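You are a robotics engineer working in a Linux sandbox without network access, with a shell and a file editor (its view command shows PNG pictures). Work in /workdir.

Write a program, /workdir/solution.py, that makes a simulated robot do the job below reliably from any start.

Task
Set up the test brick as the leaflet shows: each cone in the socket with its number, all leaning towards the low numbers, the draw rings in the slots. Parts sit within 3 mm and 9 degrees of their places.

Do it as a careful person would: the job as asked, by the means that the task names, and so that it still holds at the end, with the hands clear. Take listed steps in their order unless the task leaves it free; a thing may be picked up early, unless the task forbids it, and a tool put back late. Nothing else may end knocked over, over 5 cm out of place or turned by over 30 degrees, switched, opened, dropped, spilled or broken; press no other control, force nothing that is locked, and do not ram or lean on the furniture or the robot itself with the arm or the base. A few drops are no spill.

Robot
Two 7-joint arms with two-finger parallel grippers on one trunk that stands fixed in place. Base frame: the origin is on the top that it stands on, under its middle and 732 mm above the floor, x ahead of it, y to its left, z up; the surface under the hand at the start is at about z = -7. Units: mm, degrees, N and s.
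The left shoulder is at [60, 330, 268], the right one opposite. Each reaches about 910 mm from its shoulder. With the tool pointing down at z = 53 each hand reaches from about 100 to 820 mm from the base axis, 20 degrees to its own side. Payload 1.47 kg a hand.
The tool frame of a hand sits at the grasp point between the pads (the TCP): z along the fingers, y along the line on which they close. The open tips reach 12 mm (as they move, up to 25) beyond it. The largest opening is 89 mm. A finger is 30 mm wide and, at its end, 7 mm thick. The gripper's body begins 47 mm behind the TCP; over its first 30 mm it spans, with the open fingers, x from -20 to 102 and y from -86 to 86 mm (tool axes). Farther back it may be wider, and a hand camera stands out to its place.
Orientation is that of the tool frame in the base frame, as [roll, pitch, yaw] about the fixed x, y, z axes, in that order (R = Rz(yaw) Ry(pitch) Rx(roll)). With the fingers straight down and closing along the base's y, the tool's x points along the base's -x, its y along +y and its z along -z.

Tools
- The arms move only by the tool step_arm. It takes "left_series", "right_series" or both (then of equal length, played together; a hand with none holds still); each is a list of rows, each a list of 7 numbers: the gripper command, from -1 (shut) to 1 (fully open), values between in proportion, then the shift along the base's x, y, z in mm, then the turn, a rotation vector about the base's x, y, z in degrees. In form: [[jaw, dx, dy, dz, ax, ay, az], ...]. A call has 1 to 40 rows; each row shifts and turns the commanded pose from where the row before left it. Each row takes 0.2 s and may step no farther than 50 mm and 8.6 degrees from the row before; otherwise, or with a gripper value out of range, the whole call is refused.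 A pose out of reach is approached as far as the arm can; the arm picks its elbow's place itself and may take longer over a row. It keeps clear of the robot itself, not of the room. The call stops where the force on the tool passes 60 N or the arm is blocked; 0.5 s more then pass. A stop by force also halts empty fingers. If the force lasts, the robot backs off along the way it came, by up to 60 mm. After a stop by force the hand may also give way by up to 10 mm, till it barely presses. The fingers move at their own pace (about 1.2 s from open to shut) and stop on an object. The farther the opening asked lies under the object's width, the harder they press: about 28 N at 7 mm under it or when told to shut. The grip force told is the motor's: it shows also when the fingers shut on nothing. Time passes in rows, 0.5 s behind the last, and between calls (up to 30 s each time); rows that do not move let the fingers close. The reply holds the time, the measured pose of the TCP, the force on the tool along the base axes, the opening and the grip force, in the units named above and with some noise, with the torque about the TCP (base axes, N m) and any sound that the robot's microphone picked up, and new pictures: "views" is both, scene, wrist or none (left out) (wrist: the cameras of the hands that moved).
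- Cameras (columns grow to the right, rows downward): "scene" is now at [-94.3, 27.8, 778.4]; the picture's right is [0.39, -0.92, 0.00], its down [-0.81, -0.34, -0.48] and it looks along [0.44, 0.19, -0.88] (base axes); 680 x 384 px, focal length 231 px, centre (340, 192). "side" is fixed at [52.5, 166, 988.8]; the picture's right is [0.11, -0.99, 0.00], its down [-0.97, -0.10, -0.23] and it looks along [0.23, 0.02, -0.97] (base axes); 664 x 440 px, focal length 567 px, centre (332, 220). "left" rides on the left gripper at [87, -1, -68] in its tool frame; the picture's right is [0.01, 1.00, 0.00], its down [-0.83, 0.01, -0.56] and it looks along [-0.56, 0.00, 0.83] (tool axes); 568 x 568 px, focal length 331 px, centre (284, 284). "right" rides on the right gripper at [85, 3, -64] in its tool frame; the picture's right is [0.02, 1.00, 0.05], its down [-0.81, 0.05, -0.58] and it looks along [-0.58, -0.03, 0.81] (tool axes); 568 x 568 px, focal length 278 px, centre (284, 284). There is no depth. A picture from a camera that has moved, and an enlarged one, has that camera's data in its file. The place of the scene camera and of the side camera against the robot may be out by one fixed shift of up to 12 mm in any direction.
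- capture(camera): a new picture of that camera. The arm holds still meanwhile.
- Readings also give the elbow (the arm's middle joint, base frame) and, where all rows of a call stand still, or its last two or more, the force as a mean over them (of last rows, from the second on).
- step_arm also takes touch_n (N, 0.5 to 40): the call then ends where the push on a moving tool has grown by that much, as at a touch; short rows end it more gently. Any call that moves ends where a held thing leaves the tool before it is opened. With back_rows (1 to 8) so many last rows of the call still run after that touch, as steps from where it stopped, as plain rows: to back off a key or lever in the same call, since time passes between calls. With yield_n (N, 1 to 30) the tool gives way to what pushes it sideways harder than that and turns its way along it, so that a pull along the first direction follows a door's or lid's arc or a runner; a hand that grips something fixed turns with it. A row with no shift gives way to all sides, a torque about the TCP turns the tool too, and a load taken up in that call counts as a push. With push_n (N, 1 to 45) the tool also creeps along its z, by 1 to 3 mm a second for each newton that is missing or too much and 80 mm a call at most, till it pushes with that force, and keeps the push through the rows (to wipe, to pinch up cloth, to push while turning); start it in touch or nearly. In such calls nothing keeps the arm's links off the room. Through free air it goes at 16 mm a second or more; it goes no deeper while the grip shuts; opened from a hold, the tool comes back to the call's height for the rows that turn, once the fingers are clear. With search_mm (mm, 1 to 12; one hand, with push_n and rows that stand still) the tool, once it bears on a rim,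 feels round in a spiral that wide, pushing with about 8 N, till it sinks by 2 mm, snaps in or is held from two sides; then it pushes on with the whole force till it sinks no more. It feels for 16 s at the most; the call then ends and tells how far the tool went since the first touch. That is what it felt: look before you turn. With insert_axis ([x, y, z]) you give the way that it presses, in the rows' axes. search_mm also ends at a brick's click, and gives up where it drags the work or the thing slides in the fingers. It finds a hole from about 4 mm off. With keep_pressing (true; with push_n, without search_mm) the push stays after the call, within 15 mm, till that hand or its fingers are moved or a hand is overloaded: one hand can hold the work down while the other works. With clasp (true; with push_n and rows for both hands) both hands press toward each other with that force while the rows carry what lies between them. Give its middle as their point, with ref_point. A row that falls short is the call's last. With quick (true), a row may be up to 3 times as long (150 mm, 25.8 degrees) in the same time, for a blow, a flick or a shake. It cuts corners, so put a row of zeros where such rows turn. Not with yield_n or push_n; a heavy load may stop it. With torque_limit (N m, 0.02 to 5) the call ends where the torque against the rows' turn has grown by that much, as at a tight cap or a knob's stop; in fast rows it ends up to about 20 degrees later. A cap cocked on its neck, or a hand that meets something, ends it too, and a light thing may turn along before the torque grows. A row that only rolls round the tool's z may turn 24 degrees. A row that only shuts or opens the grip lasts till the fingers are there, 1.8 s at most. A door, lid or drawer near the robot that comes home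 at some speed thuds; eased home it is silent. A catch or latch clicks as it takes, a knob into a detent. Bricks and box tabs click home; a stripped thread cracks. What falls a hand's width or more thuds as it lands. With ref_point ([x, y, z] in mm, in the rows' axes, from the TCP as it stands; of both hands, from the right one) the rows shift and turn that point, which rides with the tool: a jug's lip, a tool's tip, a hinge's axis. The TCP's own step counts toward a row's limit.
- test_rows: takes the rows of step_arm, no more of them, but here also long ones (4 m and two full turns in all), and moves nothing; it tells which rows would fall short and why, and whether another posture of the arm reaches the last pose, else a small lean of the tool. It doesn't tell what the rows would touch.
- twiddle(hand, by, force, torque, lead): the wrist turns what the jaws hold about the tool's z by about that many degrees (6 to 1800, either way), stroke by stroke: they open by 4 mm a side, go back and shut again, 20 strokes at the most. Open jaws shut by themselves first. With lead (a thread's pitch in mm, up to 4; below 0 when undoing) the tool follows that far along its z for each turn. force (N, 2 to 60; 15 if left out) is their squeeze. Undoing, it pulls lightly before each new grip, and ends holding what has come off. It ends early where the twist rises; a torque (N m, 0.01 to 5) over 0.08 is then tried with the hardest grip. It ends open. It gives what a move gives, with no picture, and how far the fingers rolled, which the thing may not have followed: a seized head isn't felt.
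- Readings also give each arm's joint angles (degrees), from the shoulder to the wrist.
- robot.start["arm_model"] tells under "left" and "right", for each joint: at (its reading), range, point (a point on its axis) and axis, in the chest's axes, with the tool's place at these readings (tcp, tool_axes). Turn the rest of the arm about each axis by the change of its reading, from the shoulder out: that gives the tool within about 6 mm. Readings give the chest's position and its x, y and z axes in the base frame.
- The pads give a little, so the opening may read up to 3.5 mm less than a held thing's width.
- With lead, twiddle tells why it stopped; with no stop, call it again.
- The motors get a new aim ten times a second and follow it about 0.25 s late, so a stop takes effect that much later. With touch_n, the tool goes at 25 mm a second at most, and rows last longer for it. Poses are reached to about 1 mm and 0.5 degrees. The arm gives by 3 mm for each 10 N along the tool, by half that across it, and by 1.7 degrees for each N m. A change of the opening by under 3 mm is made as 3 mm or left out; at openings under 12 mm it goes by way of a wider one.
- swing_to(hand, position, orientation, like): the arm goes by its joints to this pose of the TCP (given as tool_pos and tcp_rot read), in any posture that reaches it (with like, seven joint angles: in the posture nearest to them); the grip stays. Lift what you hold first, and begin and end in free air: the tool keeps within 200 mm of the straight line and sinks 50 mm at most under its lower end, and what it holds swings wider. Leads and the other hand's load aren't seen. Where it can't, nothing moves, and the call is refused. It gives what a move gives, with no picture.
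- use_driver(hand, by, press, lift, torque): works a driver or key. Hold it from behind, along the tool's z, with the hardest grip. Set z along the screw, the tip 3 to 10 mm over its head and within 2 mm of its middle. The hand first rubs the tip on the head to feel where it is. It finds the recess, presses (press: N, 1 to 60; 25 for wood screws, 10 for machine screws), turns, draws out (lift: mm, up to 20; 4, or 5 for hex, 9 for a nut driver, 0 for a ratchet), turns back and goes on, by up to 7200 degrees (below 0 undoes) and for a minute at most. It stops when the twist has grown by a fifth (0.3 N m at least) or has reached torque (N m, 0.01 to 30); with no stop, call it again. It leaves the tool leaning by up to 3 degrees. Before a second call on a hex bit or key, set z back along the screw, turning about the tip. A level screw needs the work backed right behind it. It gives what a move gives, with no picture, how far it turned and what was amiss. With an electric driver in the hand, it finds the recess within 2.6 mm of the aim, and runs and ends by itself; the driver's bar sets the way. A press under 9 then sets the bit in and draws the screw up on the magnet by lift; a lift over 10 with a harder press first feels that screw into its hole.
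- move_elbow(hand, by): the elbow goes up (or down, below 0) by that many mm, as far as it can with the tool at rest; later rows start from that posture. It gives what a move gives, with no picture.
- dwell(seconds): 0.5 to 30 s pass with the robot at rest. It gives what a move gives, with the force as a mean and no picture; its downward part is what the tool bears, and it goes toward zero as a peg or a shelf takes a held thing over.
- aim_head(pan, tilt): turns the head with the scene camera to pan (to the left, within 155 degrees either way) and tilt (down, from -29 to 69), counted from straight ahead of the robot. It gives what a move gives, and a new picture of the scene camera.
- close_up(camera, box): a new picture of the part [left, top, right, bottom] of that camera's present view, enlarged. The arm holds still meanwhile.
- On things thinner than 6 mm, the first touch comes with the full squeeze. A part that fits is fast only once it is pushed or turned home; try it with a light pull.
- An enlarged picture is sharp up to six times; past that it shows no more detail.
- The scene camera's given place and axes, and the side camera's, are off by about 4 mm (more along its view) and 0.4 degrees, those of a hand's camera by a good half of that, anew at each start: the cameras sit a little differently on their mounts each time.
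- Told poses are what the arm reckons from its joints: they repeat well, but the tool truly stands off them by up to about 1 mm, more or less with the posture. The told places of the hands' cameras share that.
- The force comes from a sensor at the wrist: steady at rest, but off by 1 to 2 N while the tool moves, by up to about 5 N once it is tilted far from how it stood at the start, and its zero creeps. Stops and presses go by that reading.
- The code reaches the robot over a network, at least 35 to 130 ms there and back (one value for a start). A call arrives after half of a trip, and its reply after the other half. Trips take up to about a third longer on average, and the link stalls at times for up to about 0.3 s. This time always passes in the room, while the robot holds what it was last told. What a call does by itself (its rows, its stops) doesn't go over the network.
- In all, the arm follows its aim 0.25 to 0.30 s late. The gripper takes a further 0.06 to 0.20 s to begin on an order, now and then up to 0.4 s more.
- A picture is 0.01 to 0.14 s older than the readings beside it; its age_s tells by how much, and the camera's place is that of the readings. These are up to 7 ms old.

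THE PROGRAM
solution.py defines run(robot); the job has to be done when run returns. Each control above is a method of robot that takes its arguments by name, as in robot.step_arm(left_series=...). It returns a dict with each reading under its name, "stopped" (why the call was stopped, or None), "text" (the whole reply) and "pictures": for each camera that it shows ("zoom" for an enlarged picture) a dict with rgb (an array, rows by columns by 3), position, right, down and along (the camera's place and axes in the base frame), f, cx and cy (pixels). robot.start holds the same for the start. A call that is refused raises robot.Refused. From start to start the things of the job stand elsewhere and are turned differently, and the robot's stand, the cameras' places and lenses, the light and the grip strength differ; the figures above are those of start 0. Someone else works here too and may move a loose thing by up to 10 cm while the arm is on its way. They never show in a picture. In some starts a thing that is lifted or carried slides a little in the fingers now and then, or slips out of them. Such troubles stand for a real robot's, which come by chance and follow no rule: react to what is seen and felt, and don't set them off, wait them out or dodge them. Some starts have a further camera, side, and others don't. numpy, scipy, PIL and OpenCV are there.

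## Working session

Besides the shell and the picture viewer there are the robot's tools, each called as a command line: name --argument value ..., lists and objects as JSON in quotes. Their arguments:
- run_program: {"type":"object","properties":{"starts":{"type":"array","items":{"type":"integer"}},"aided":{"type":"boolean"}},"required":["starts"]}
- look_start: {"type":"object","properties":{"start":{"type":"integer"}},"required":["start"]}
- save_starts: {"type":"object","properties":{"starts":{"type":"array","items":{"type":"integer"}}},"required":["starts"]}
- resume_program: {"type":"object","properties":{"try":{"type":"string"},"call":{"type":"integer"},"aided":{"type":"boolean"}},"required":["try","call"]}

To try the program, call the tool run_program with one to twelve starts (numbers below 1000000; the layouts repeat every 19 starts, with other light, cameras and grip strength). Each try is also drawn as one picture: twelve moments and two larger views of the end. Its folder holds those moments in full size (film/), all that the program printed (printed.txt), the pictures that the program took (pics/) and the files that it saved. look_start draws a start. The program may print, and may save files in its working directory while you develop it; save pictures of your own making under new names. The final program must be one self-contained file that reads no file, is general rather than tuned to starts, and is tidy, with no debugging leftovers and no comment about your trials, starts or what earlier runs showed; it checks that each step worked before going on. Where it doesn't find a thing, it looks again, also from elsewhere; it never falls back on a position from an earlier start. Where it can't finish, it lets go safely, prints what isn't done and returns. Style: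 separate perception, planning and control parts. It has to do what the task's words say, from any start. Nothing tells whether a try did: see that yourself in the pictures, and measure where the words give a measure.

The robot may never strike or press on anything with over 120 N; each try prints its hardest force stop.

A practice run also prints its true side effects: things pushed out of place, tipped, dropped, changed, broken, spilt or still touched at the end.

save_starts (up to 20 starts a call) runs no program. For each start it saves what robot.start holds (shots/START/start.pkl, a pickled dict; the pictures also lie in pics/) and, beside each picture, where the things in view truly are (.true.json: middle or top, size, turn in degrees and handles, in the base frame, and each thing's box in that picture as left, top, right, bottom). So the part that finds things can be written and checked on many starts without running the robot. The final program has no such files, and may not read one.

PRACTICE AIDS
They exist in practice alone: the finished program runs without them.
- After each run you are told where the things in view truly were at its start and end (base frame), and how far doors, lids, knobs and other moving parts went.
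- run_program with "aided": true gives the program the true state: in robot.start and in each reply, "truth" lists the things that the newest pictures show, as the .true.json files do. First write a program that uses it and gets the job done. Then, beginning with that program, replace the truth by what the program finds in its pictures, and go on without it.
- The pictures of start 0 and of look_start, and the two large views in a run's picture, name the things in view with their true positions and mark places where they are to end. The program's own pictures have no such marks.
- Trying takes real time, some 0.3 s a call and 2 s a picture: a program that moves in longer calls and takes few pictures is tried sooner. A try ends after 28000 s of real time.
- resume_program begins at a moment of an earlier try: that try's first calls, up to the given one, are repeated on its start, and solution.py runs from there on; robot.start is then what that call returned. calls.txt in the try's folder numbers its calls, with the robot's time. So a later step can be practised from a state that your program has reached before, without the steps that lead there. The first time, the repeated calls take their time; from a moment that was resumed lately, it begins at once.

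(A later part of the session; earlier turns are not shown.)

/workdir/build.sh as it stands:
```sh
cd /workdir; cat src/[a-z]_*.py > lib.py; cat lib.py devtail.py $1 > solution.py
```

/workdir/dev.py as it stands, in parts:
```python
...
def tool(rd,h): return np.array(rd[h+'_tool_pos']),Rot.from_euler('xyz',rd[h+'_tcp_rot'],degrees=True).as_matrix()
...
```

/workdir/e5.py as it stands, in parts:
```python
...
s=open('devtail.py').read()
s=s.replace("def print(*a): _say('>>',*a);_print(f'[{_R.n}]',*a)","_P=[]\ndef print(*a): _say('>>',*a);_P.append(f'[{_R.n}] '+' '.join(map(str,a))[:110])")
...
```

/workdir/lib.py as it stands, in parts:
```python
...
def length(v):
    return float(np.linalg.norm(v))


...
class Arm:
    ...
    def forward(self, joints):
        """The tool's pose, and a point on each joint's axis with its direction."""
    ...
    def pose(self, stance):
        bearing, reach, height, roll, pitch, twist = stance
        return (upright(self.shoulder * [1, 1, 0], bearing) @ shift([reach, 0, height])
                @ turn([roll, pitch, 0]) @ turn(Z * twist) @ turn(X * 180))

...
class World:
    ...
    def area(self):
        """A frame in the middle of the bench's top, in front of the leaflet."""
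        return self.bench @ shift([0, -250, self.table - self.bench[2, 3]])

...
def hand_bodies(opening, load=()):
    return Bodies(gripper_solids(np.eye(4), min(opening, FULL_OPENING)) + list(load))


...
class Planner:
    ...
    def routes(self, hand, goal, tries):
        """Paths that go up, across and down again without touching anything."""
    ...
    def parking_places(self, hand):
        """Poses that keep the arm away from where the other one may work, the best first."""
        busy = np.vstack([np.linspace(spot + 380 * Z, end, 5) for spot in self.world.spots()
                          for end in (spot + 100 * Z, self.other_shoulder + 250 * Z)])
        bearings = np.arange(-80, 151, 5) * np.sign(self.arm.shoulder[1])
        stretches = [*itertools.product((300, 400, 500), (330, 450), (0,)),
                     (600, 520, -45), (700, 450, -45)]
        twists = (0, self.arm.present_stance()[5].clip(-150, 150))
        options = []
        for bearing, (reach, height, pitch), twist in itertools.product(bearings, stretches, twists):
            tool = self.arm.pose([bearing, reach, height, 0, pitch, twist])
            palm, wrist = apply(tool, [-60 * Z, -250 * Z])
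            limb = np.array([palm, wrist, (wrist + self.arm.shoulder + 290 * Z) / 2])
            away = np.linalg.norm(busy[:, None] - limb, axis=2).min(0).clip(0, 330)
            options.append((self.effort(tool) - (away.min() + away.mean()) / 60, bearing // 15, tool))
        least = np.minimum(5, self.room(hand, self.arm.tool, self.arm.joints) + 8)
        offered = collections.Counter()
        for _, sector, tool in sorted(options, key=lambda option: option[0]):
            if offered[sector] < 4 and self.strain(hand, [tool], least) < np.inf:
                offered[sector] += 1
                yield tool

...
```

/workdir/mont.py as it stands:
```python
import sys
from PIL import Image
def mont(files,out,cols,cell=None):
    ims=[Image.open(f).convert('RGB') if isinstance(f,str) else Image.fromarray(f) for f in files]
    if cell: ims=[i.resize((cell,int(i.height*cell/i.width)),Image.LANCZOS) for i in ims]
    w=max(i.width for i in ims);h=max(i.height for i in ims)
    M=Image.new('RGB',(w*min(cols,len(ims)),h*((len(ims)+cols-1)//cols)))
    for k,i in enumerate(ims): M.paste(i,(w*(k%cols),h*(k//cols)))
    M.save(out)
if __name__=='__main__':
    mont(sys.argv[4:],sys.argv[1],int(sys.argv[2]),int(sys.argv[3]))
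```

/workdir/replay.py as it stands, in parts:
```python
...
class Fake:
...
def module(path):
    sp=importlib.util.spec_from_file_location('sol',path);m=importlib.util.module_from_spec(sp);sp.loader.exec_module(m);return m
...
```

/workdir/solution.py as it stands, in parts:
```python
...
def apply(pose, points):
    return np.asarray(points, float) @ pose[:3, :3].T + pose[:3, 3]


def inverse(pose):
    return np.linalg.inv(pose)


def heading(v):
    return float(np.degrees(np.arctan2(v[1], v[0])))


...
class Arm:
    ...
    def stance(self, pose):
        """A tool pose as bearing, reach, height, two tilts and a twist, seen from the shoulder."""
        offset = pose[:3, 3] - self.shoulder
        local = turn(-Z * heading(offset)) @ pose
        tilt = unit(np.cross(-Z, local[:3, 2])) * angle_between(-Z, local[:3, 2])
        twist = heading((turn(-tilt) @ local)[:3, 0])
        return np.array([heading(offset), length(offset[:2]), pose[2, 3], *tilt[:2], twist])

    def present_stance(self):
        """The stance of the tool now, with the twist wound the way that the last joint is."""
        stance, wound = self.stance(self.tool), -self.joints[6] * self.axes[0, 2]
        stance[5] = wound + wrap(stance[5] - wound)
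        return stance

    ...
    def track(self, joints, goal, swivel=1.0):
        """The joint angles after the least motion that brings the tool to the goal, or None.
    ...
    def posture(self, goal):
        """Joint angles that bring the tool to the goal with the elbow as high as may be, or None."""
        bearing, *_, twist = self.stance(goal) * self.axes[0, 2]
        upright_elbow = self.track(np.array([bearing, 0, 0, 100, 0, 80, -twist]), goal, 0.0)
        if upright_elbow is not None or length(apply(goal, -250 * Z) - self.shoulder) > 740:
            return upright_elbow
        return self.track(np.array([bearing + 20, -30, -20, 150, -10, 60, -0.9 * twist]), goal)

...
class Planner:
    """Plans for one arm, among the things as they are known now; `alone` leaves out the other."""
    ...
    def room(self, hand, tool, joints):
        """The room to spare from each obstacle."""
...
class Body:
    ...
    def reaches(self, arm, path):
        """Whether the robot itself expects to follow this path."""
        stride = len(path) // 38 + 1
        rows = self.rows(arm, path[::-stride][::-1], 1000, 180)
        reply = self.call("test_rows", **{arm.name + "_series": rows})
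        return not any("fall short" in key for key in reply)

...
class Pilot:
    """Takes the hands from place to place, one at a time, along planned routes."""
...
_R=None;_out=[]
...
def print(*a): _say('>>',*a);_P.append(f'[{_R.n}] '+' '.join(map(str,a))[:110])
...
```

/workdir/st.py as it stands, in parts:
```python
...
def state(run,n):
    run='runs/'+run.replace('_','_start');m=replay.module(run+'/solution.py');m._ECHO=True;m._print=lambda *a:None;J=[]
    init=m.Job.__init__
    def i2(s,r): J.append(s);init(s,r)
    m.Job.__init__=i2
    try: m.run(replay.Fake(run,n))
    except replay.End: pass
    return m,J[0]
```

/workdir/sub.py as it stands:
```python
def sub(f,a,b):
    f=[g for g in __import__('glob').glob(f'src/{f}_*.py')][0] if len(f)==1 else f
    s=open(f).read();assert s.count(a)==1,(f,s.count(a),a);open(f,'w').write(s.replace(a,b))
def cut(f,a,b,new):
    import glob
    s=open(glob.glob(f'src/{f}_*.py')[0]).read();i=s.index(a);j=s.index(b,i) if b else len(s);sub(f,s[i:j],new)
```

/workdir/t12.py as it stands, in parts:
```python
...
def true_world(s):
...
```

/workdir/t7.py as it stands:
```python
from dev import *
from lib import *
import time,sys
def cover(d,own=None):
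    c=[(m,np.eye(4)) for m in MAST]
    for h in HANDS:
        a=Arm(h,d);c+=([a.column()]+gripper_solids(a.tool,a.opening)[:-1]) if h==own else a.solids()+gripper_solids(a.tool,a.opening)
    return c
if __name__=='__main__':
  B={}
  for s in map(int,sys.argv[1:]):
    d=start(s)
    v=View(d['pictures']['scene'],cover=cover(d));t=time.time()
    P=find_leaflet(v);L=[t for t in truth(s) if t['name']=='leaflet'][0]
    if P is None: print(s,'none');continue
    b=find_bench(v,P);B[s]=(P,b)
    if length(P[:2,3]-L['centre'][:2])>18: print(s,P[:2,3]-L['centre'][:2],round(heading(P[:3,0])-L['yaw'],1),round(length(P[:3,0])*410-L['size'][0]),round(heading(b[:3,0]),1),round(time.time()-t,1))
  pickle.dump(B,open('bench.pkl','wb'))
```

```bash
cd /workdir && export OMP_NUM_THREADS=1; cat > t42.py <<'E'
"""why no route: run n"""
import sys,replay,numpy as np
run='runs/'+sys.argv[1].replace('_','_start');n=int(sys.argv[2])
m=replay.module(run+'/solution.py');m._ECHO=True;m._print=lambda *a:None
reh=m.Planner.rehearse;c=[0]
def r2(s,hand,joints,path,needed):
    r=reh(s,hand,joints,path,needed)
    if m._R.n>=n-int(sys.argv[3]) and c[0]<14:
        c[0]+=1;a=s.arm
        if c[0]==1: print('from',a.present_stance(),joints,'\nto',a.stance(path[-1]),a.posture(path[-1]),'\nneeded',needed)
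        if r is not None: print(m._R.n,'ok',r);return r
        for k,t in enumerate(path):
            j=a.track(joints,t)
            if j is None: print(m._R.n,'  reach',k,len(path),a.stance(t),joints);break
            joints=j;ro=s.room(hand,t,j)
            if (ro<needed).any(): print(m._R.n,'  room',k,len(path),np.flatnonzero(ro<needed),ro[ro<needed],a.stance(t),j);break
    return r
m.Planner.rehearse=r2
F=replay.Fake(run,n)
try: m.run(F)
except replay.End: pass
for nm,k,r in F.L[n-3:n+1]:
    if nm=='test_rows': print(r['text'][:400])
E
python t42.py 020_115 87 0; python t42.py 020_115 144 0
```

```text
from [ 62.7 351.4  83.    7.1   1.8  13.1] [-23.8 -41.2  82.3 145.6  57.1  61.5 -59. ] 
to [ 29.7 459.6 205.3  -5.1   5.3 133.1] [  32.     3.5    0.   115.8   -5.3   66.2 -128.5] 
needed [ 12.   12.   12.   12.   12.   12.   12.   12.   12.    5.2  12.   12.   12.   12.   12.   12.   10.    9.4  12.   12.   12.   12.   12.   12.  -85.4]
87   room 9 19 [24] [-87.9] [ 50.9 390.  205.3   2.7   3.   56. ] [-24.  -30.7  65.1 130.6  31.5  70.5 -82.8]
87   room 10 23 [24] [-85.5] [ 50.9 390.  265.3   2.7   3.   56. ] [-19.7 -30.   57.5 123.5  27.2  79.2 -80.3]
87   room 10 22 [24] [-89.6] [ 48.6 367.7 205.3   1.9   3.3  64.6] [-19.2 -32.5  58.8 134.6  30.3  70.6 -90.9]
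87   room 9 22 [24] [-88.1] [ 50.9 415.  205.3   2.7   3.   56. ] [-31.1 -26.8  72.6 125.9  29.6  69.3 -80.4]
87   room 11 19 [24] [-100.4] [ 46.2 370.5 205.3   1.    3.5  73.1] [-15.7 -27.4  55.2 134.5  24.6  67.8 -94.4]
87   room 10 19 [24] [-92.5] [ 48.6 437.7 205.3   1.9   3.3  64.6] [-42.5 -26.2  81.4 121.1  29.1  69.6 -87.9]
87   room 11 24 [24] [-87.3] [ 48.6 367.7 265.3   1.9   3.3  64.6] [-15.3 -32.3  51.4 127.3  25.9  79.5 -88.6]
87   room 10 24 [24] [-86.5] [ 50.9 415.  265.3   2.7   3.   56. ] [-25.3 -25.4  64.3 119.   25.2  77.8 -77.6]
87   room 12 23 [24] [-98.8] [ 46.2 370.5 265.3   1.    3.5  73.1] [-10.7 -27.7  47.4 127.1  20.8  77.1 -92.3]
87   room 11 23 [24] [-92.3] [ 48.6 437.7 265.3   1.9   3.3  64.6] [-36.4 -23.2  73.6 114.3  23.8  77.6 -84.3]
87   room 11 27 [24] [-89.9] [ 53.3 382.3 335.3   3.6   2.8  47.4] [-16.8 -31.   51.6 114.1  26.   90.6 -71.8]
87   room 13 22 [24] [-95.2] [ 41.5 350.9 205.3  -0.7   4.   90.3] [ -11.3  -28.2   47.8  137.8   20.8   67.4 -108.5]
87   room 10 22 [24] [-98.7] [ 48.6 387.7 205.3   1.9   3.3  64.6] [-19.9 -25.8  61.  131.4  25.6  67.8 -86.4]
87   room 9 22 [24] [-88.6] [ 50.9 410.  205.3   2.7   3.   56. ] [-31.9 -30.6  72.1 126.6  32.8  71.2 -83.2]
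from [ 51.5 241.5  78.4  35.6   8.1  90.2] [  28.2  -10.2   -0.4  158.2   33.3   60.3 -138.1] 
to [ 23.7 482.8 200.5  18.6  31.4 136.8] [  16.4   32.6    0.    77.6   13.9  103.6 -145. ] 
needed [12.  12.  12.  12.  12.  12.  12.  12.  12.   5.4 12.  12.  12.  12.  12.   6.1 12.  12.  12.  12.  12.  12.  12.  12.   1.6]
144   room 6 14 [24] [-9.6] [ 45.3 295.1 200.5  31.8  13.3 100.5] [  27.3  -14.7   -1.4  138.6   24.8   81.5 -129.2]
144   room 4 18 [24] [-22.1] [ 51.5 241.5 260.5  35.6   8.1  90.2] [  26.2  -31.2   -2.3  143.    26.1   93.  -121.5]
144   room 6 15 [24] [-4.3] [ 43.6 290.5 200.5  30.7  14.8 103.5] [  26.8  -14.8   -2.1  138.5   23.4   82.2 -130.7]
144   room 5 19 [24] [1.4] [ 49.  269.8 200.5  34.1  10.2  94.4] [  27.1  -21.    -1.1  144.7   26.6   81.7 -127.1]
144   room 8 15 [24] [-0.1] [ 40.4 296.  200.5  28.8  17.4 108.8] [  26.4  -12.3   -3.1  135.8   21.3   83.2 -133.2]
144   room 3 13 [24] [-26.2] [ 51.5 311.5 200.5  35.6   8.1  90.2] [  29.1  -14.1    0.9  139.1   30.2   79.3 -124. ]
144   room 4 17 [24] [-22.1] [ 51.5 241.5 260.5  35.6   8.1  90.2] [  26.2  -31.2   -2.3  143.    26.1   93.  -121.5]
144   room 4 21 [24] [-22.1] [ 51.5 241.5 260.5  35.6   8.1  90.2] [  26.2  -31.2   -2.3  143.    26.1   93.  -121.5]
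144   room 7 19 [24] [-14.5] [ 45.9 233.8 260.5  32.2  12.8  99.5] [  25.4  -30.3   -3.8  141.5   21.9   94.3 -126.1]
144   room 2 17 [24] [-1.8] [ 51.5 283.5 187.7  35.6   8.1  90.2] [  28.3  -18.2    0.1  144.9   29.5   78.4 -125.9]
144   room 4 22 [24] [-20.5] [ 51.5 241.5 258.5  35.6   8.1  90.2] [  26.2  -31.1   -2.2  143.3   26.1   92.7 -121.7]
144   room 8 16 [24] [-1.8] [ 37.6 292.1 200.5  27.1  19.8 113.5] [  26.   -11.6   -4.2  134.9   19.3   84.4 -135.7]
144   room 8 20 [24] [-4.9] [ 42.2 298.6 200.5  29.9  15.9 105.7] [  26.8  -12.7   -2.3  136.4   22.7   82.5 -131.6]
144   room 3 15 [24] [-26.2] [ 51.5 311.5 200.5  35.6   8.1  90.2] [  29.1  -14.1    0.9  139.1   30.2   79.3 -124. ]
```

View /workdir/runs/020_start115/film.png

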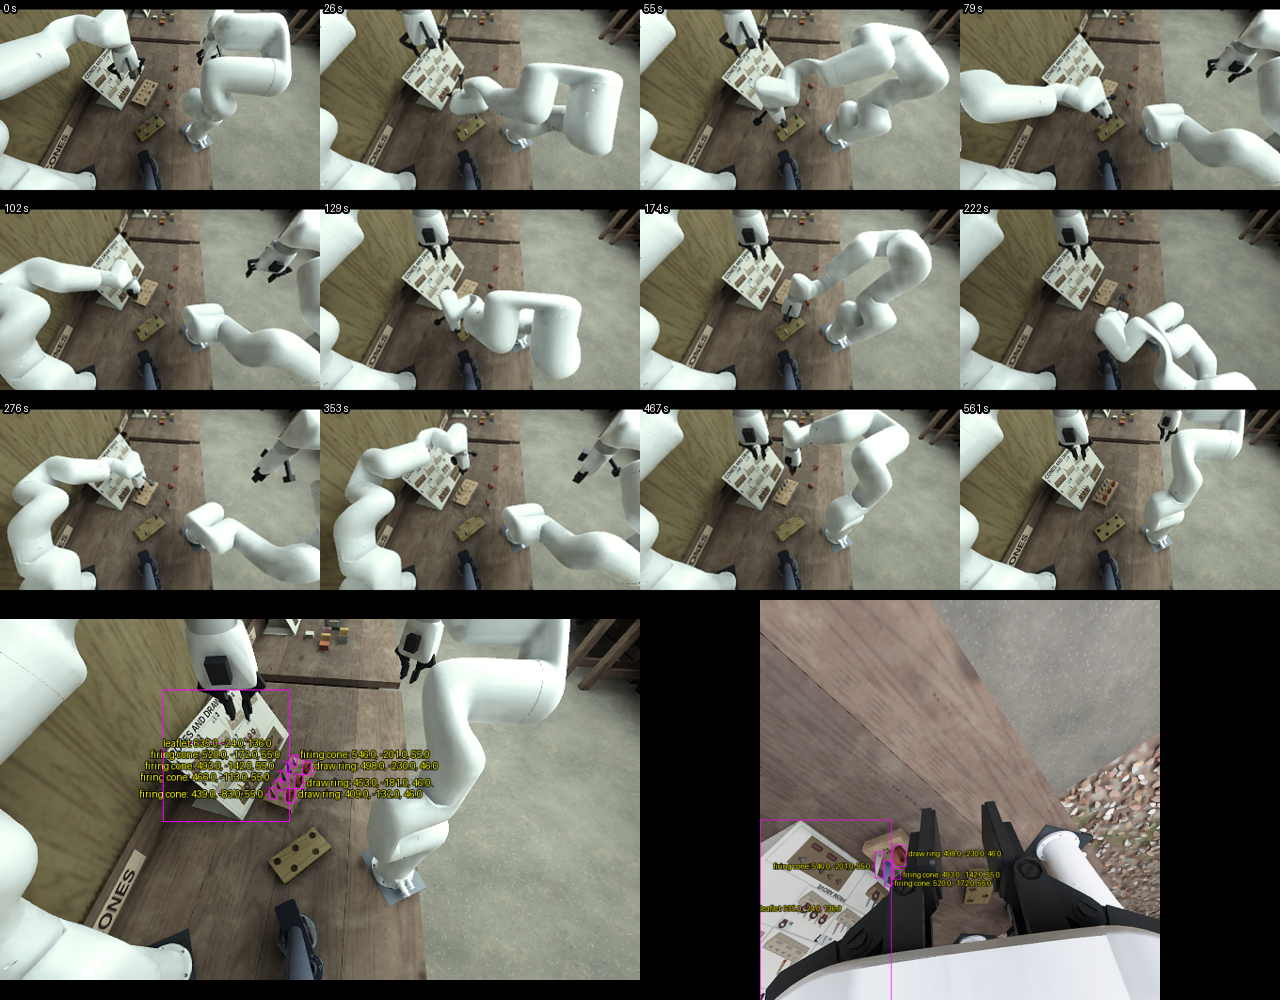

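```bash
cd /workdir && export OMP_NUM_THREADS=1; cat > t43.py <<'E'
"""parking: run"""
import sys,replay,numpy as np
for r in sys.argv[2:]:
  run='runs/'+r.replace('_','_start')
  m=replay.module(run+'/solution.py');m._ECHO=True;m._print=lambda *a:None
  park=m.Pilot.park;pp=m.Planner.parking_places
  def pp2(s,h):
    for k,t in enumerate(pp(s,h)):
        if k<12: print('   offer',s.arm.stance(t))
        yield t
  m.Planner.parking_places=pp2
  def p2(s,a):
    if a in s.parked: return
    b=a.present_stance();n=m._R.n;park(s,a);print(n,m._R.n,a.name,b,'->',a.present_stance(),a.tool[:3,3],'wall',m.apply(m.inverse(s.world.wall),a.shoulder)[1].round(),round(m.heading(s.world.wall[:3,0])))
  m.Pilot.park=p2
  try: m.run(replay.Fake(run,int(sys.argv[1])))
  except replay.End: pass
E
python t43.py 170 020_115
```

```text
   offer [ -45.   500.   450.     0.     0.  -128.9]
3 5 left [ -51.   517.1  317.4    0.     0.  -128.9] -> [ -44.9  500.3  450.1    0.1    0.  -129. ] [414.1 -23.3 450.1] wall -137.0 -31
   offer [-50.  400.  450.   -0.   -0.   37.4]
   offer [-50. 400. 450.  -0.  -0.   0.]
   offer [-50.  500.  450.   -0.   -0.   37.4]
   offer [-55.  500.  330.   -0.   -0.   37.4]
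   offer [-65.  400.  330.   -0.   -0.   37.4]
   offer [-65. 400. 330.  -0.  -0.  -0.]
   offer [-65.  500.  330.   -0.   -0.   37.4]
   offer [-65. 500. 330.  -0.  -0.  -0.]
   offer [-45.  600.  520.   -0.  -45.   37.4]
   offer [-45. 600. 520.  -0. -45.  -0.]
   offer [-80.  300.  330.   -0.   -0.   37.4]
39 41 right [ 62.7 322.  185.4  -1.8   2.2  37.4] -> [-79.9 299.9 328.8   0.    0.1  37.4] [ 112.8 -625.1  328.8] wall -706.0 -31
   offer [-45.  500.  450.   -0.   -0.   29.8]
   offer [-45. 500. 450.  -0.  -0.   0.]
   offer [-50.  500.  450.   -0.   -0.   29.8]
69 71 left [-46.9 543.7 174.1  -5.6  -3.5  29.8] -> [-50.1 499.6 449.9   0.4  -0.   30. ] [380.8 -52.9 449.9] wall -137.0 -31
   offer [ -50.   400.   450.     0.     0.  -108.7]
   offer [ -50.   500.   450.     0.     0.  -108.7]
   offer [ -55.   500.   330.     0.     0.  -108.7]
   offer [ -55.   400.   450.     0.     0.  -108.7]
   offer [ -65.   400.   330.     0.     0.  -108.7]
   offer [ -65.   300.   450.     0.     0.  -108.7]
   offer [ -65.   500.   330.     0.     0.  -108.7]
   offer [ -65.   400.   450.     0.     0.  -108.7]
   offer [ -45.   600.   520.     0.   -45.  -108.7]
   offer [ -80.   300.   330.     0.     0.  -108.7]
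158 162 right [  62.4  232.3  178.7  -35.6    4.9 -108.7] -> [ -80.   300.2  329.6   -0.    -0.  -108.6] [ 112.  -625.6  329.6] wall -706.0 -31
```

```bash
cd /workdir && cp -r src src_v3 && cat > e10.py <<'E'

def run(robot):
    for pan in (90,0,-90,150): robot.aim_head(pan=pan,tilt=-5)
E
cat lib.py e10.py > solution.py
```

```text
(no output)
```

run_program --starts '[1,2,9]' --aided true

```text
start 1: the program ran to its end; ended at 11 s after 4 calls; force stops 0; side effects: none; picture: runs/021_start1/film.png
truly, at the start (base frame, mm): firing cone middle [233.0, -84.0, 42.0], turned -94.0 degrees; firing cone middle [215.0, -18.0, 42.0], turned -135.0 degrees; firing cone middle [198.0, -138.0, 42.0], turned -66.0 degrees; firing cone middle [251.0, -149.0, 42.0], turned -141.0 degrees; firing cone middle [176.0, -55.0, 42.0], turned -166.0 degrees; draw ring middle [318.0, -262.0, 25.0], turned 178.0 degrees; draw ring middle [602.0, -474.0, 25.0], turned 73.0 degrees; draw ring middle [444.0, -347.0, 25.0], turned 44.0 degrees; leaflet middle [635.0, -24.0, 136.0], turned -41.0 degrees; test brick middle [470.0, -156.0, 14.0], turned -47.0 degrees; cone holder middle [211.0, -90.0, 7.0], turned -74.0 degrees
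truly, at the end (base frame, mm): firing cone middle [233.0, -84.0, 42.0], turned -94.0 degrees; firing cone middle [215.0, -18.0, 42.0], turned -135.0 degrees; firing cone middle [198.0, -138.0, 42.0], turned -66.0 degrees; firing cone middle [251.0, -149.0, 42.0], turned -141.0 degrees; firing cone middle [176.0, -55.0, 42.0], turned -166.0 degrees; draw ring middle [318.0, -262.0, 25.0], turned 178.0 degrees; draw ring middle [602.0, -474.0, 25.0], turned 73.0 degrees; draw ring middle [444.0, -347.0, 25.0], turned 44.0 degrees; leaflet middle [635.0, -24.0, 136.0], turned -41.0 degrees; test brick middle [470.0, -156.0, 14.0], turned -47.0 degrees; cone holder middle [211.0, -90.0, 7.0], turned -74.0 degrees

start 2: the program ran to its end; ended at 10 s after 4 calls; force stops 0; side effects: none; picture: runs/021_start2/film.png
truly, at the start (base frame, mm): firing cone middle [547.0, 252.0, 44.0], turned 53.0 degrees; firing cone middle [674.0, 319.0, 44.0], turned -97.0 degrees; firing cone middle [623.0, 354.0, 44.0], turned 173.0 degrees; firing cone middle [545.0, 311.0, 44.0], turned -38.0 degrees; firing cone middle [607.0, 292.0, 44.0], turned 48.0 degrees; draw ring middle [83.0, 150.0, 27.0], turned -90.0 degrees; draw ring middle [203.0, 28.0, 27.0], turned 73.0 degrees; draw ring middle [459.0, 85.0, 27.0], turned -91.0 degrees; leaflet middle [555.0, -22.0, 128.0], turned -142.0 degrees; test brick middle [347.0, 128.0, 15.0], turned -90.0 degrees; cone holder middle [596.0, 310.0, 7.0], turned -152.0 degrees
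truly, at the end (base frame, mm): firing cone middle [547.0, 252.0, 44.0], turned 53.0 degrees; firing cone middle [674.0, 319.0, 44.0], turned -97.0 degrees; firing cone middle [623.0, 354.0, 44.0], turned 173.0 degrees; firing cone middle [545.0, 311.0, 44.0], turned -38.0 degrees; firing cone middle [607.0, 292.0, 44.0], turned 48.0 degrees; draw ring middle [83.0, 150.0, 27.0], turned -90.0 degrees; draw ring middle [203.0, 28.0, 27.0], turned 73.0 degrees; draw ring middle [459.0, 85.0, 27.0], turned -91.0 degrees; leaflet middle [555.0, -22.0, 128.0], turned -142.0 degrees; test brick middle [347.0, 128.0, 15.0], turned -90.0 degrees; cone holder middle [596.0, 310.0, 7.0], turned -152.0 degrees

start 9: the program ran to its end; ended at 10 s after 4 calls; force stops 0; side effects: none; picture: runs/021_start9/film.png
truly, at the start (base frame, mm): firing cone middle [370.0, 259.0, 39.0], turned 112.0 degrees; firing cone middle [434.0, 371.0, 39.0], turned -158.0 degrees; firing cone middle [431.0, 300.0, 39.0], turned -168.0 degrees; firing cone middle [491.0, 341.0, 39.0], turned 123.0 degrees; firing cone middle [365.0, 321.0, 39.0], turned 75.0 degrees; draw ring middle [37.0, 115.0, 21.0], turned 142.0 degrees; draw ring middle [333.0, 50.0, 21.0], turned -123.0 degrees; draw ring middle [148.0, 187.0, 21.0], turned 81.0 degrees; leaflet middle [497.0, -32.0, 129.0], turned -128.0 degrees; cone holder middle [415.0, 321.0, 2.0], turned -145.0 degrees; test brick middle [223.0, 108.0, 9.0], turned -102.0 degrees
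truly, at the end (base frame, mm): firing cone middle [370.0, 259.0, 39.0], turned 112.0 degrees; firing cone middle [434.0, 371.0, 39.0], turned -158.0 degrees; firing cone middle [431.0, 300.0, 39.0], turned -168.0 degrees; firing cone middle [491.0, 341.0, 39.0], turned 123.0 degrees; firing cone middle [365.0, 321.0, 39.0], turned 75.0 degrees; draw ring middle [37.0, 115.0, 21.0], turned 142.0 degrees; draw ring middle [333.0, 50.0, 21.0], turned -123.0 degrees; draw ring middle [148.0, 187.0, 21.0], turned 81.0 degrees; leaflet middle [497.0, -32.0, 129.0], turned -128.0 degrees; cone holder middle [415.0, 321.0, 2.0], turned -145.0 degrees; test brick middle [223.0, 108.0, 9.0], turned -102.0 degrees
```

```bash
cd /workdir && sh build.sh; python -c "
from dev import *
mont([np.array(Image.open(f).convert('RGB')) for s in (1,2,9) for f in sorted(glob.glob(f'runs/021_start{s}/pics/*scene.png'))[1:]],'v/a.png',4,420)"
```

```text
(no output)
```

View /workdir/v/a.png

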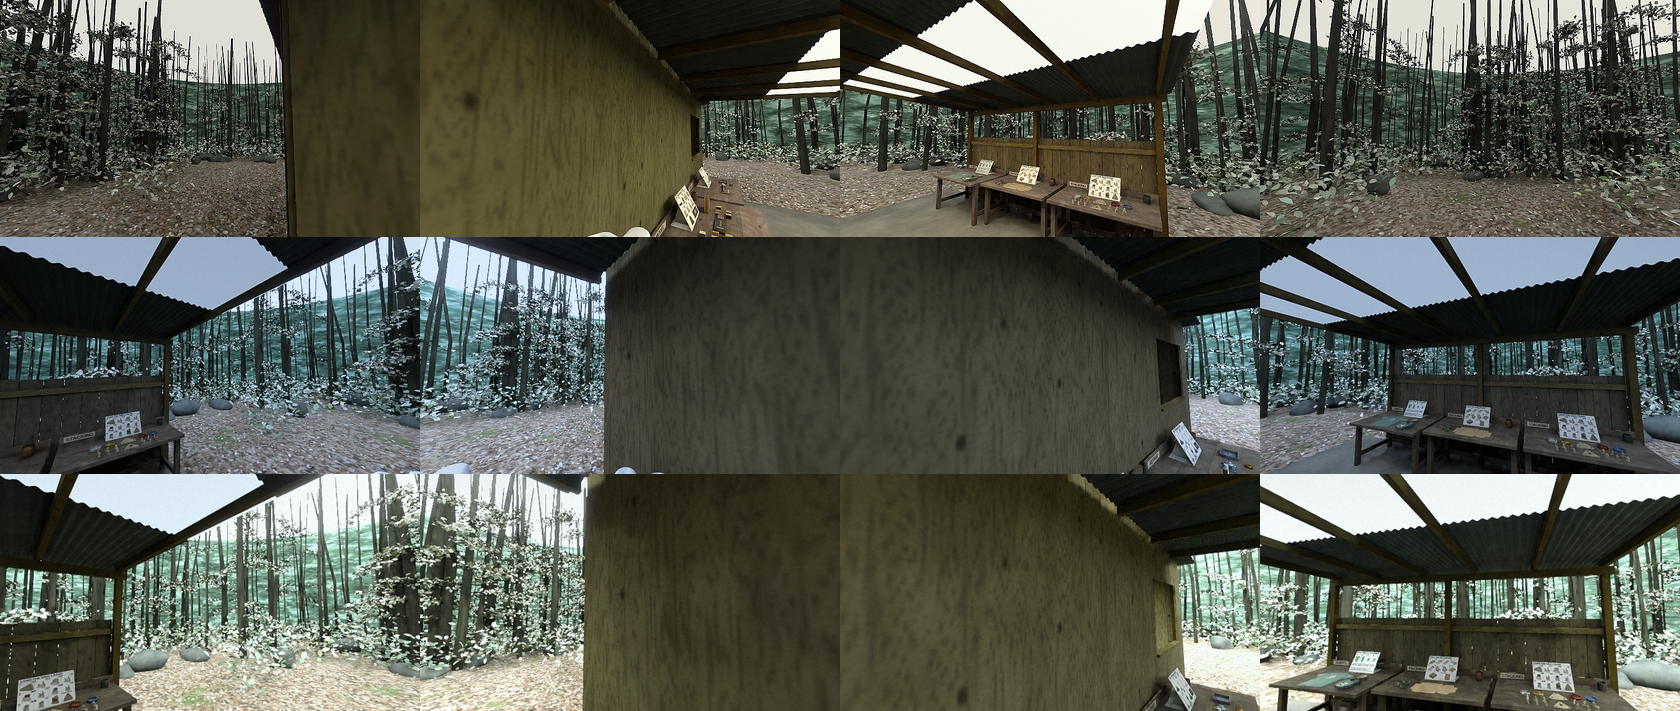

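```bash
cd /workdir && export OMP_NUM_THREADS=1; python - <<'E'
from sub import *
sub('f','''        stretches = [*itertools.product((300, 400, 500), (330, 450), (0,)),
                     (600, 520, -45), (700, 450, -45)]
''','''        stretches = [(540, 780, -85), (520, 560, -45), (400, 450, 0), (500, 330, 0), (300, 330, 0)]
''')
sub('f','''axis=2).min(0).clip(0, 330)''','''axis=2).min(0).clip(0, 360)''')
E
sh build.sh; (python t12.py 0 1 2 3 4 5 6 7 8 9 > a.txt 2>&1 &  python t12.py 10 11 12 13 14 15 16 36 18 > b.txt 2>&1; wait); cat a.txt b.txt | sed 's/  */ /g'
```

```text
 0 l wall[676, 557] park [ 5. 400. 450.] park [ 95. 500. 330.] 3.3 4.2 4.2 3.9 4.0 3.8 4.1 6.9 9s
 1 r wall[725, 158] park [-75. 540. 780.] park [-60. 400. 450.] 3.6 3.5 4.2 3.6 3.8 3.4 3.2 2.8 8s
 2 l wall[701, 185] park [ 40. 540. 780.] park [ 45. 400. 450.] 2.8 3.3 3.1 3.3 2.7 6.0 3.4 3.6 8s
 3 l wall[744, 255] park [ 35. 540. 780.] park [ 90. 500. 330.] 2.9 3.5 3.1 3.2 3.0 4.2 5.7 3.6 7s
 4 r wall[700, 158] park [-40. 500. 330.] park [-80. 400. 450.] 4.2 4.3 -/5.0 3.6 4.4 5.5 3.3 3.4 8s
 5 l wall[668, 716] park [-20. 500. 330.] park [145. 500. 330.] 5.4 3.7 3.7 4.4 3.8 5.3 5.7 5.8 10s
 6 r wall[780, 224] park [-20. 540. 780.] park [-45. 400. 450.] 2.4 3.6 3.8 3.6 3.6 3.5 3.0 4.7 8s
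 7 l wall[638, 675] park [ -5. 500. 330.] park [115. 400. 450.] 3.2 3.3 4.0 3.5 3.3 7.1/-/ 3.6 4.1 9s
 8 r wall[717, 631] park [ 45. 500. 330.] park [-65. 400. 450.] 4.5 3.8 3.7 4.1 4.0 3.4 4.0 4.0 8s
 9 l wall[705, 250] park [ 45. 540. 780.] park [ 70. 500. 330.] 3.9 4.4 3.9 3.5 3.6 7.0/4.3 7.0/8.1/ 4.4 10s
10 r wall[693, 670] park [ 25. 500. 330.] park [-100. 500. 330.] 3.7 3.8 4.4 3.9 4.3 5.9 4.2 9.3/-/ 9s
11 l wall[725, 724] park [ 5. 500. 330.] park [100. 400. 450.] 2.7 3.8 3.2 3.9 3.1 4.3 3.9 4.0 9s
12 r wall[751, 235] park [-25. 540. 780.] park [-60. 400. 450.] 3.2 3.5 3.6 3.5 3.7 3.3 3.5 3.3 8s
13 r wall[782, 132] park [-60. 540. 780.] park [-25. 500. 330.] 2.6 3.1 3.0 3.2 2.7 2.7 5.2 14.7/-/ 7s
14 l wall[704, 263] park [ 25. 520. 560.] park [ 80. 400. 450.] 2.9 3.7 3.8 3.7 3.8 5.1 5.5 7.1/-/ 8s
15 r wall[716, 146] park [-70. 400. 450.] park [-70. 400. 450.] -/2.7 -/3.5 15.3/3.6 8.9/2.8 8.8/3.9 3.8 3.8 3.2 11s
16 l wall[757, 253] park [ 30. 540. 780.] park [ 40. 400. 450.] 2.3 3.9 3.7 2.9 3.3 4.8 4.0 3.8 7s
36 r wall[767, 131] park [-40. 500. 330.] park [-40. 400. 450.] 17.6/4.3 -/3.6 -/3.3 -/2.8 -/2.8 10.5/2.8 10.4/5.7 10.4/9.5/ 20s
18 l wall[745, 372] park [ 10. 400. 450.] park [ 90. 400. 450.] 2.3 3.2 3.7 3.9 3.7 3.7 19.9/5.1 6.1 8s
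```

```bash
cd /workdir && export OMP_NUM_THREADS=1; cat > t44.py <<'E'
from t12 import *
for s in map(int,sys.argv[1:]):
    w=true_world(s);A=sorted(w.arms,key=lambda a:length((a.shoulder-w.area()[:3,3])[:2]));o,a=A
    P=Planner(w,a,o);h=hand_bodies(88);r0=P.room(h,a.tool,a.joints)
    print(s,a.present_stance(),a.joints,'wall dir',round(heading(w.wall[:3,0])),'room',r0[[5,6,-1]])
    for b in (-40,-50,-60,-70,-80):
      for tw in (0,a.present_stance()[5].clip(-150,150)):
        T=a.pose([b,540,780,0,-85,tw]);j=a.posture(T)
        print('  ',b,j,None if j is None else P.room(h,T,j)[[3,5,6,-1]],next(P.routes(h,T,4),None) is not None)
E
python t44.py 4 15 36 | sed 's/  */ /g'
```

```text
4 [ -46.5 573.5 269.5 0.07 -0.07 -133.5 ] [ 42. 19.3 5.6 85.3 -1.9 75.4 -132.3] wall dir -35 room [ 26.69 72.33 114.35]
 -40 [ 40.01 -14.89 0. 90.36 0.01 19.53 -0.02] [189.35 -0.54 200.56 189.24] True
 -40 [ 40.02 -14.9 0. 90.39 -0.01 19.51 -133.5 ] [189.35 -0.55 200.54 186.4 ] True
 -50 [ 50.01 -14.89 0. 90.36 0.01 19.53 -0.02] [195.87 -2.29 194.98 117.1 ] True
 -50 [ 50.02 -14.9 0. 90.39 -0.01 19.51 -133.5 ] [195.87 -2.31 195. 151.06] True
 -60 [ 60.01 -14.89 0. 90.36 0.01 19.53 -0.02] [204.25 -1.5 196.19 83.82] True
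 -60 [ 60.02 -14.9 0. 90.39 -0.01 19.51 -133.5 ] [204.25 -1.53 196.18 119.11] True
 -70 [ 70.01 -14.89 0. 90.36 0.01 19.53 -0.02] [214.24 1.8 212.81 64.37] True
 -70 [ 70.02 -14.9 0. 90.39 -0.01 19.51 -133.5 ] [214.24 1.77 212.79 79.09] True
 -80 [ 80.01 -14.89 0. 90.36 0.01 19.53 -0.02] [171.25 7.53 208.39 51.61] False
 -80 [ 80.02 -14.9 0. 90.39 -0.01 19.51 -133.5 ] [196.01 7.49 208.42 26.81] False
15 [ -40.76 435.32 288.4 0. 0. -139.14] [ 36.6 -8.3 3.9 116. 0.6 72.3 -139.7] wall dir -30 room [ -4.77 49.77 133.77]
 -40 [ 40.03 -14.91 0. 90.38 -0.02 19.52 0.02] [189.23 -13.68 172.11 156.87] True
 -40 [ 40.02 -14.92 0. 90.41 -0. 19.51 -139.14] [189.23 -13.69 172.03 199.46] True
 -50 [ 50.03 -14.91 0. 90.38 -0.02 19.52 0.02] [195.75 -14.27 209.58 79.57] True
 -50 [ 50.02 -14.92 0. 90.41 -0. 19.51 -139.14] [195.75 -14.28 209.52 151.19] True
 -60 [ 60.03 -14.91 0. 90.38 -0.02 19.52 0.02] [204.14 -12.31 240.89 81.98] True
 -60 [ 60.02 -14.92 0. 90.41 -0. 19.51 -139.14] [204.13 -12.34 240.83 81.98] True
 -70 [ 70.03 -14.91 0. 90.38 -0.02 19.52 0.02] [214.12 -7.88 269.49 80.55] True
 -70 [ 70.02 -14.92 0. 90.41 -0. 19.51 -139.14] [214.12 -7.91 269.43 80.55] True
 -80 [ 80.03 -14.91 0. 90.38 -0.02 19.52 0.02] [171.08 -1.1 277.19 79.95] True
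 -80 [ 80.02 -14.92 0. 90.41 -0. 19.51 -139.14] [195. -1.14 277.2 87.12] False
36 [ -37.07 503.76 255.1 -0. -0. -142.93] [ 24. 5.7 13.6 105.8 -1.4 68.7 -141.9] wall dir -16 room [ 4.11 82.31 181.73]
 -40 [ 39.98 -14.9 0. 90.38 -0.01 19.52 0.01] [189.26 -28.66 192.1 190.72] True
 -40 [ 39.98 -14.89 0. 90.37 -0.01 19.53 -142.92] [189.26 -28.66 192.11 166.64] True
 -50 [ 49.98 -14.9 0. 90.38 -0.01 19.52 0.01] [195.78 -25.56 202.38 117.18] True
 -50 [ 49.98 -14.89 0. 90.37 -0.01 19.53 -142.92] [195.78 -25.55 202.38 133.74] True
 -60 [ 59.98 -14.9 0. 90.38 -0.01 19.52 0.01] [204.16 -20.02 204.27 93.99] True
 -60 [ 59.98 -14.89 0. 90.37 -0.01 19.53 -142.92] [204.16 -20.01 204.26 105.3 ] True
 -70 [ 69.98 -14.9 0. 90.38 -0.01 19.52 0.01] [214.14 -12.23 194.63 63.39] True
 -70 [ 69.98 -14.89 0. 90.37 -0.01 19.53 -142.92] [214.14 -12.22 194.62 85.61] True
 -80 [ 79.98 -14.9 0. 90.38 -0.01 19.52 0.01] [171.38 -2.42 194.86 53.96] False
 -80 [ 79.98 -14.89 0. 90.37 -0.01 19.53 -142.92] [188.8 -2.41 194.87 49.21] False
```

```bash
cd /workdir && export OMP_NUM_THREADS=1; python - <<'E'
from t12 import *
w=true_world(4);a=w.arms[0]
for j in ([40,0,0,62,0,35,0],[40,5,0,62,0,35,0],[40,12,0,50,0,35,0],[40,0,0,50,0,50,0],[40,15,0,50,0,45,0]):
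    print(j,a.stance(a.forward(np.array(j,float))[0]))
E
```

```text
[40, 0, 0, 62, 0, 35, 0] [-39.99 572.7  835.6    0.01 -83.     0.01]
[40, 5, 0, 62, 0, 35, 0] [-39.99 620.   783.53   0.01 -78.     0.01]
[40, 12, 0, 50, 0, 35, 0] [-39.99 632.49 818.29   0.01 -83.     0.01]
[40, 0, 0, 50, 0, 50, 0] [-39.99 521.25 872.54   0.01 -80.     0.01]
[40, 15, 0, 50, 0, 45, 0] [-39.99 662.08 739.45   0.01 -70.     0.01]
```

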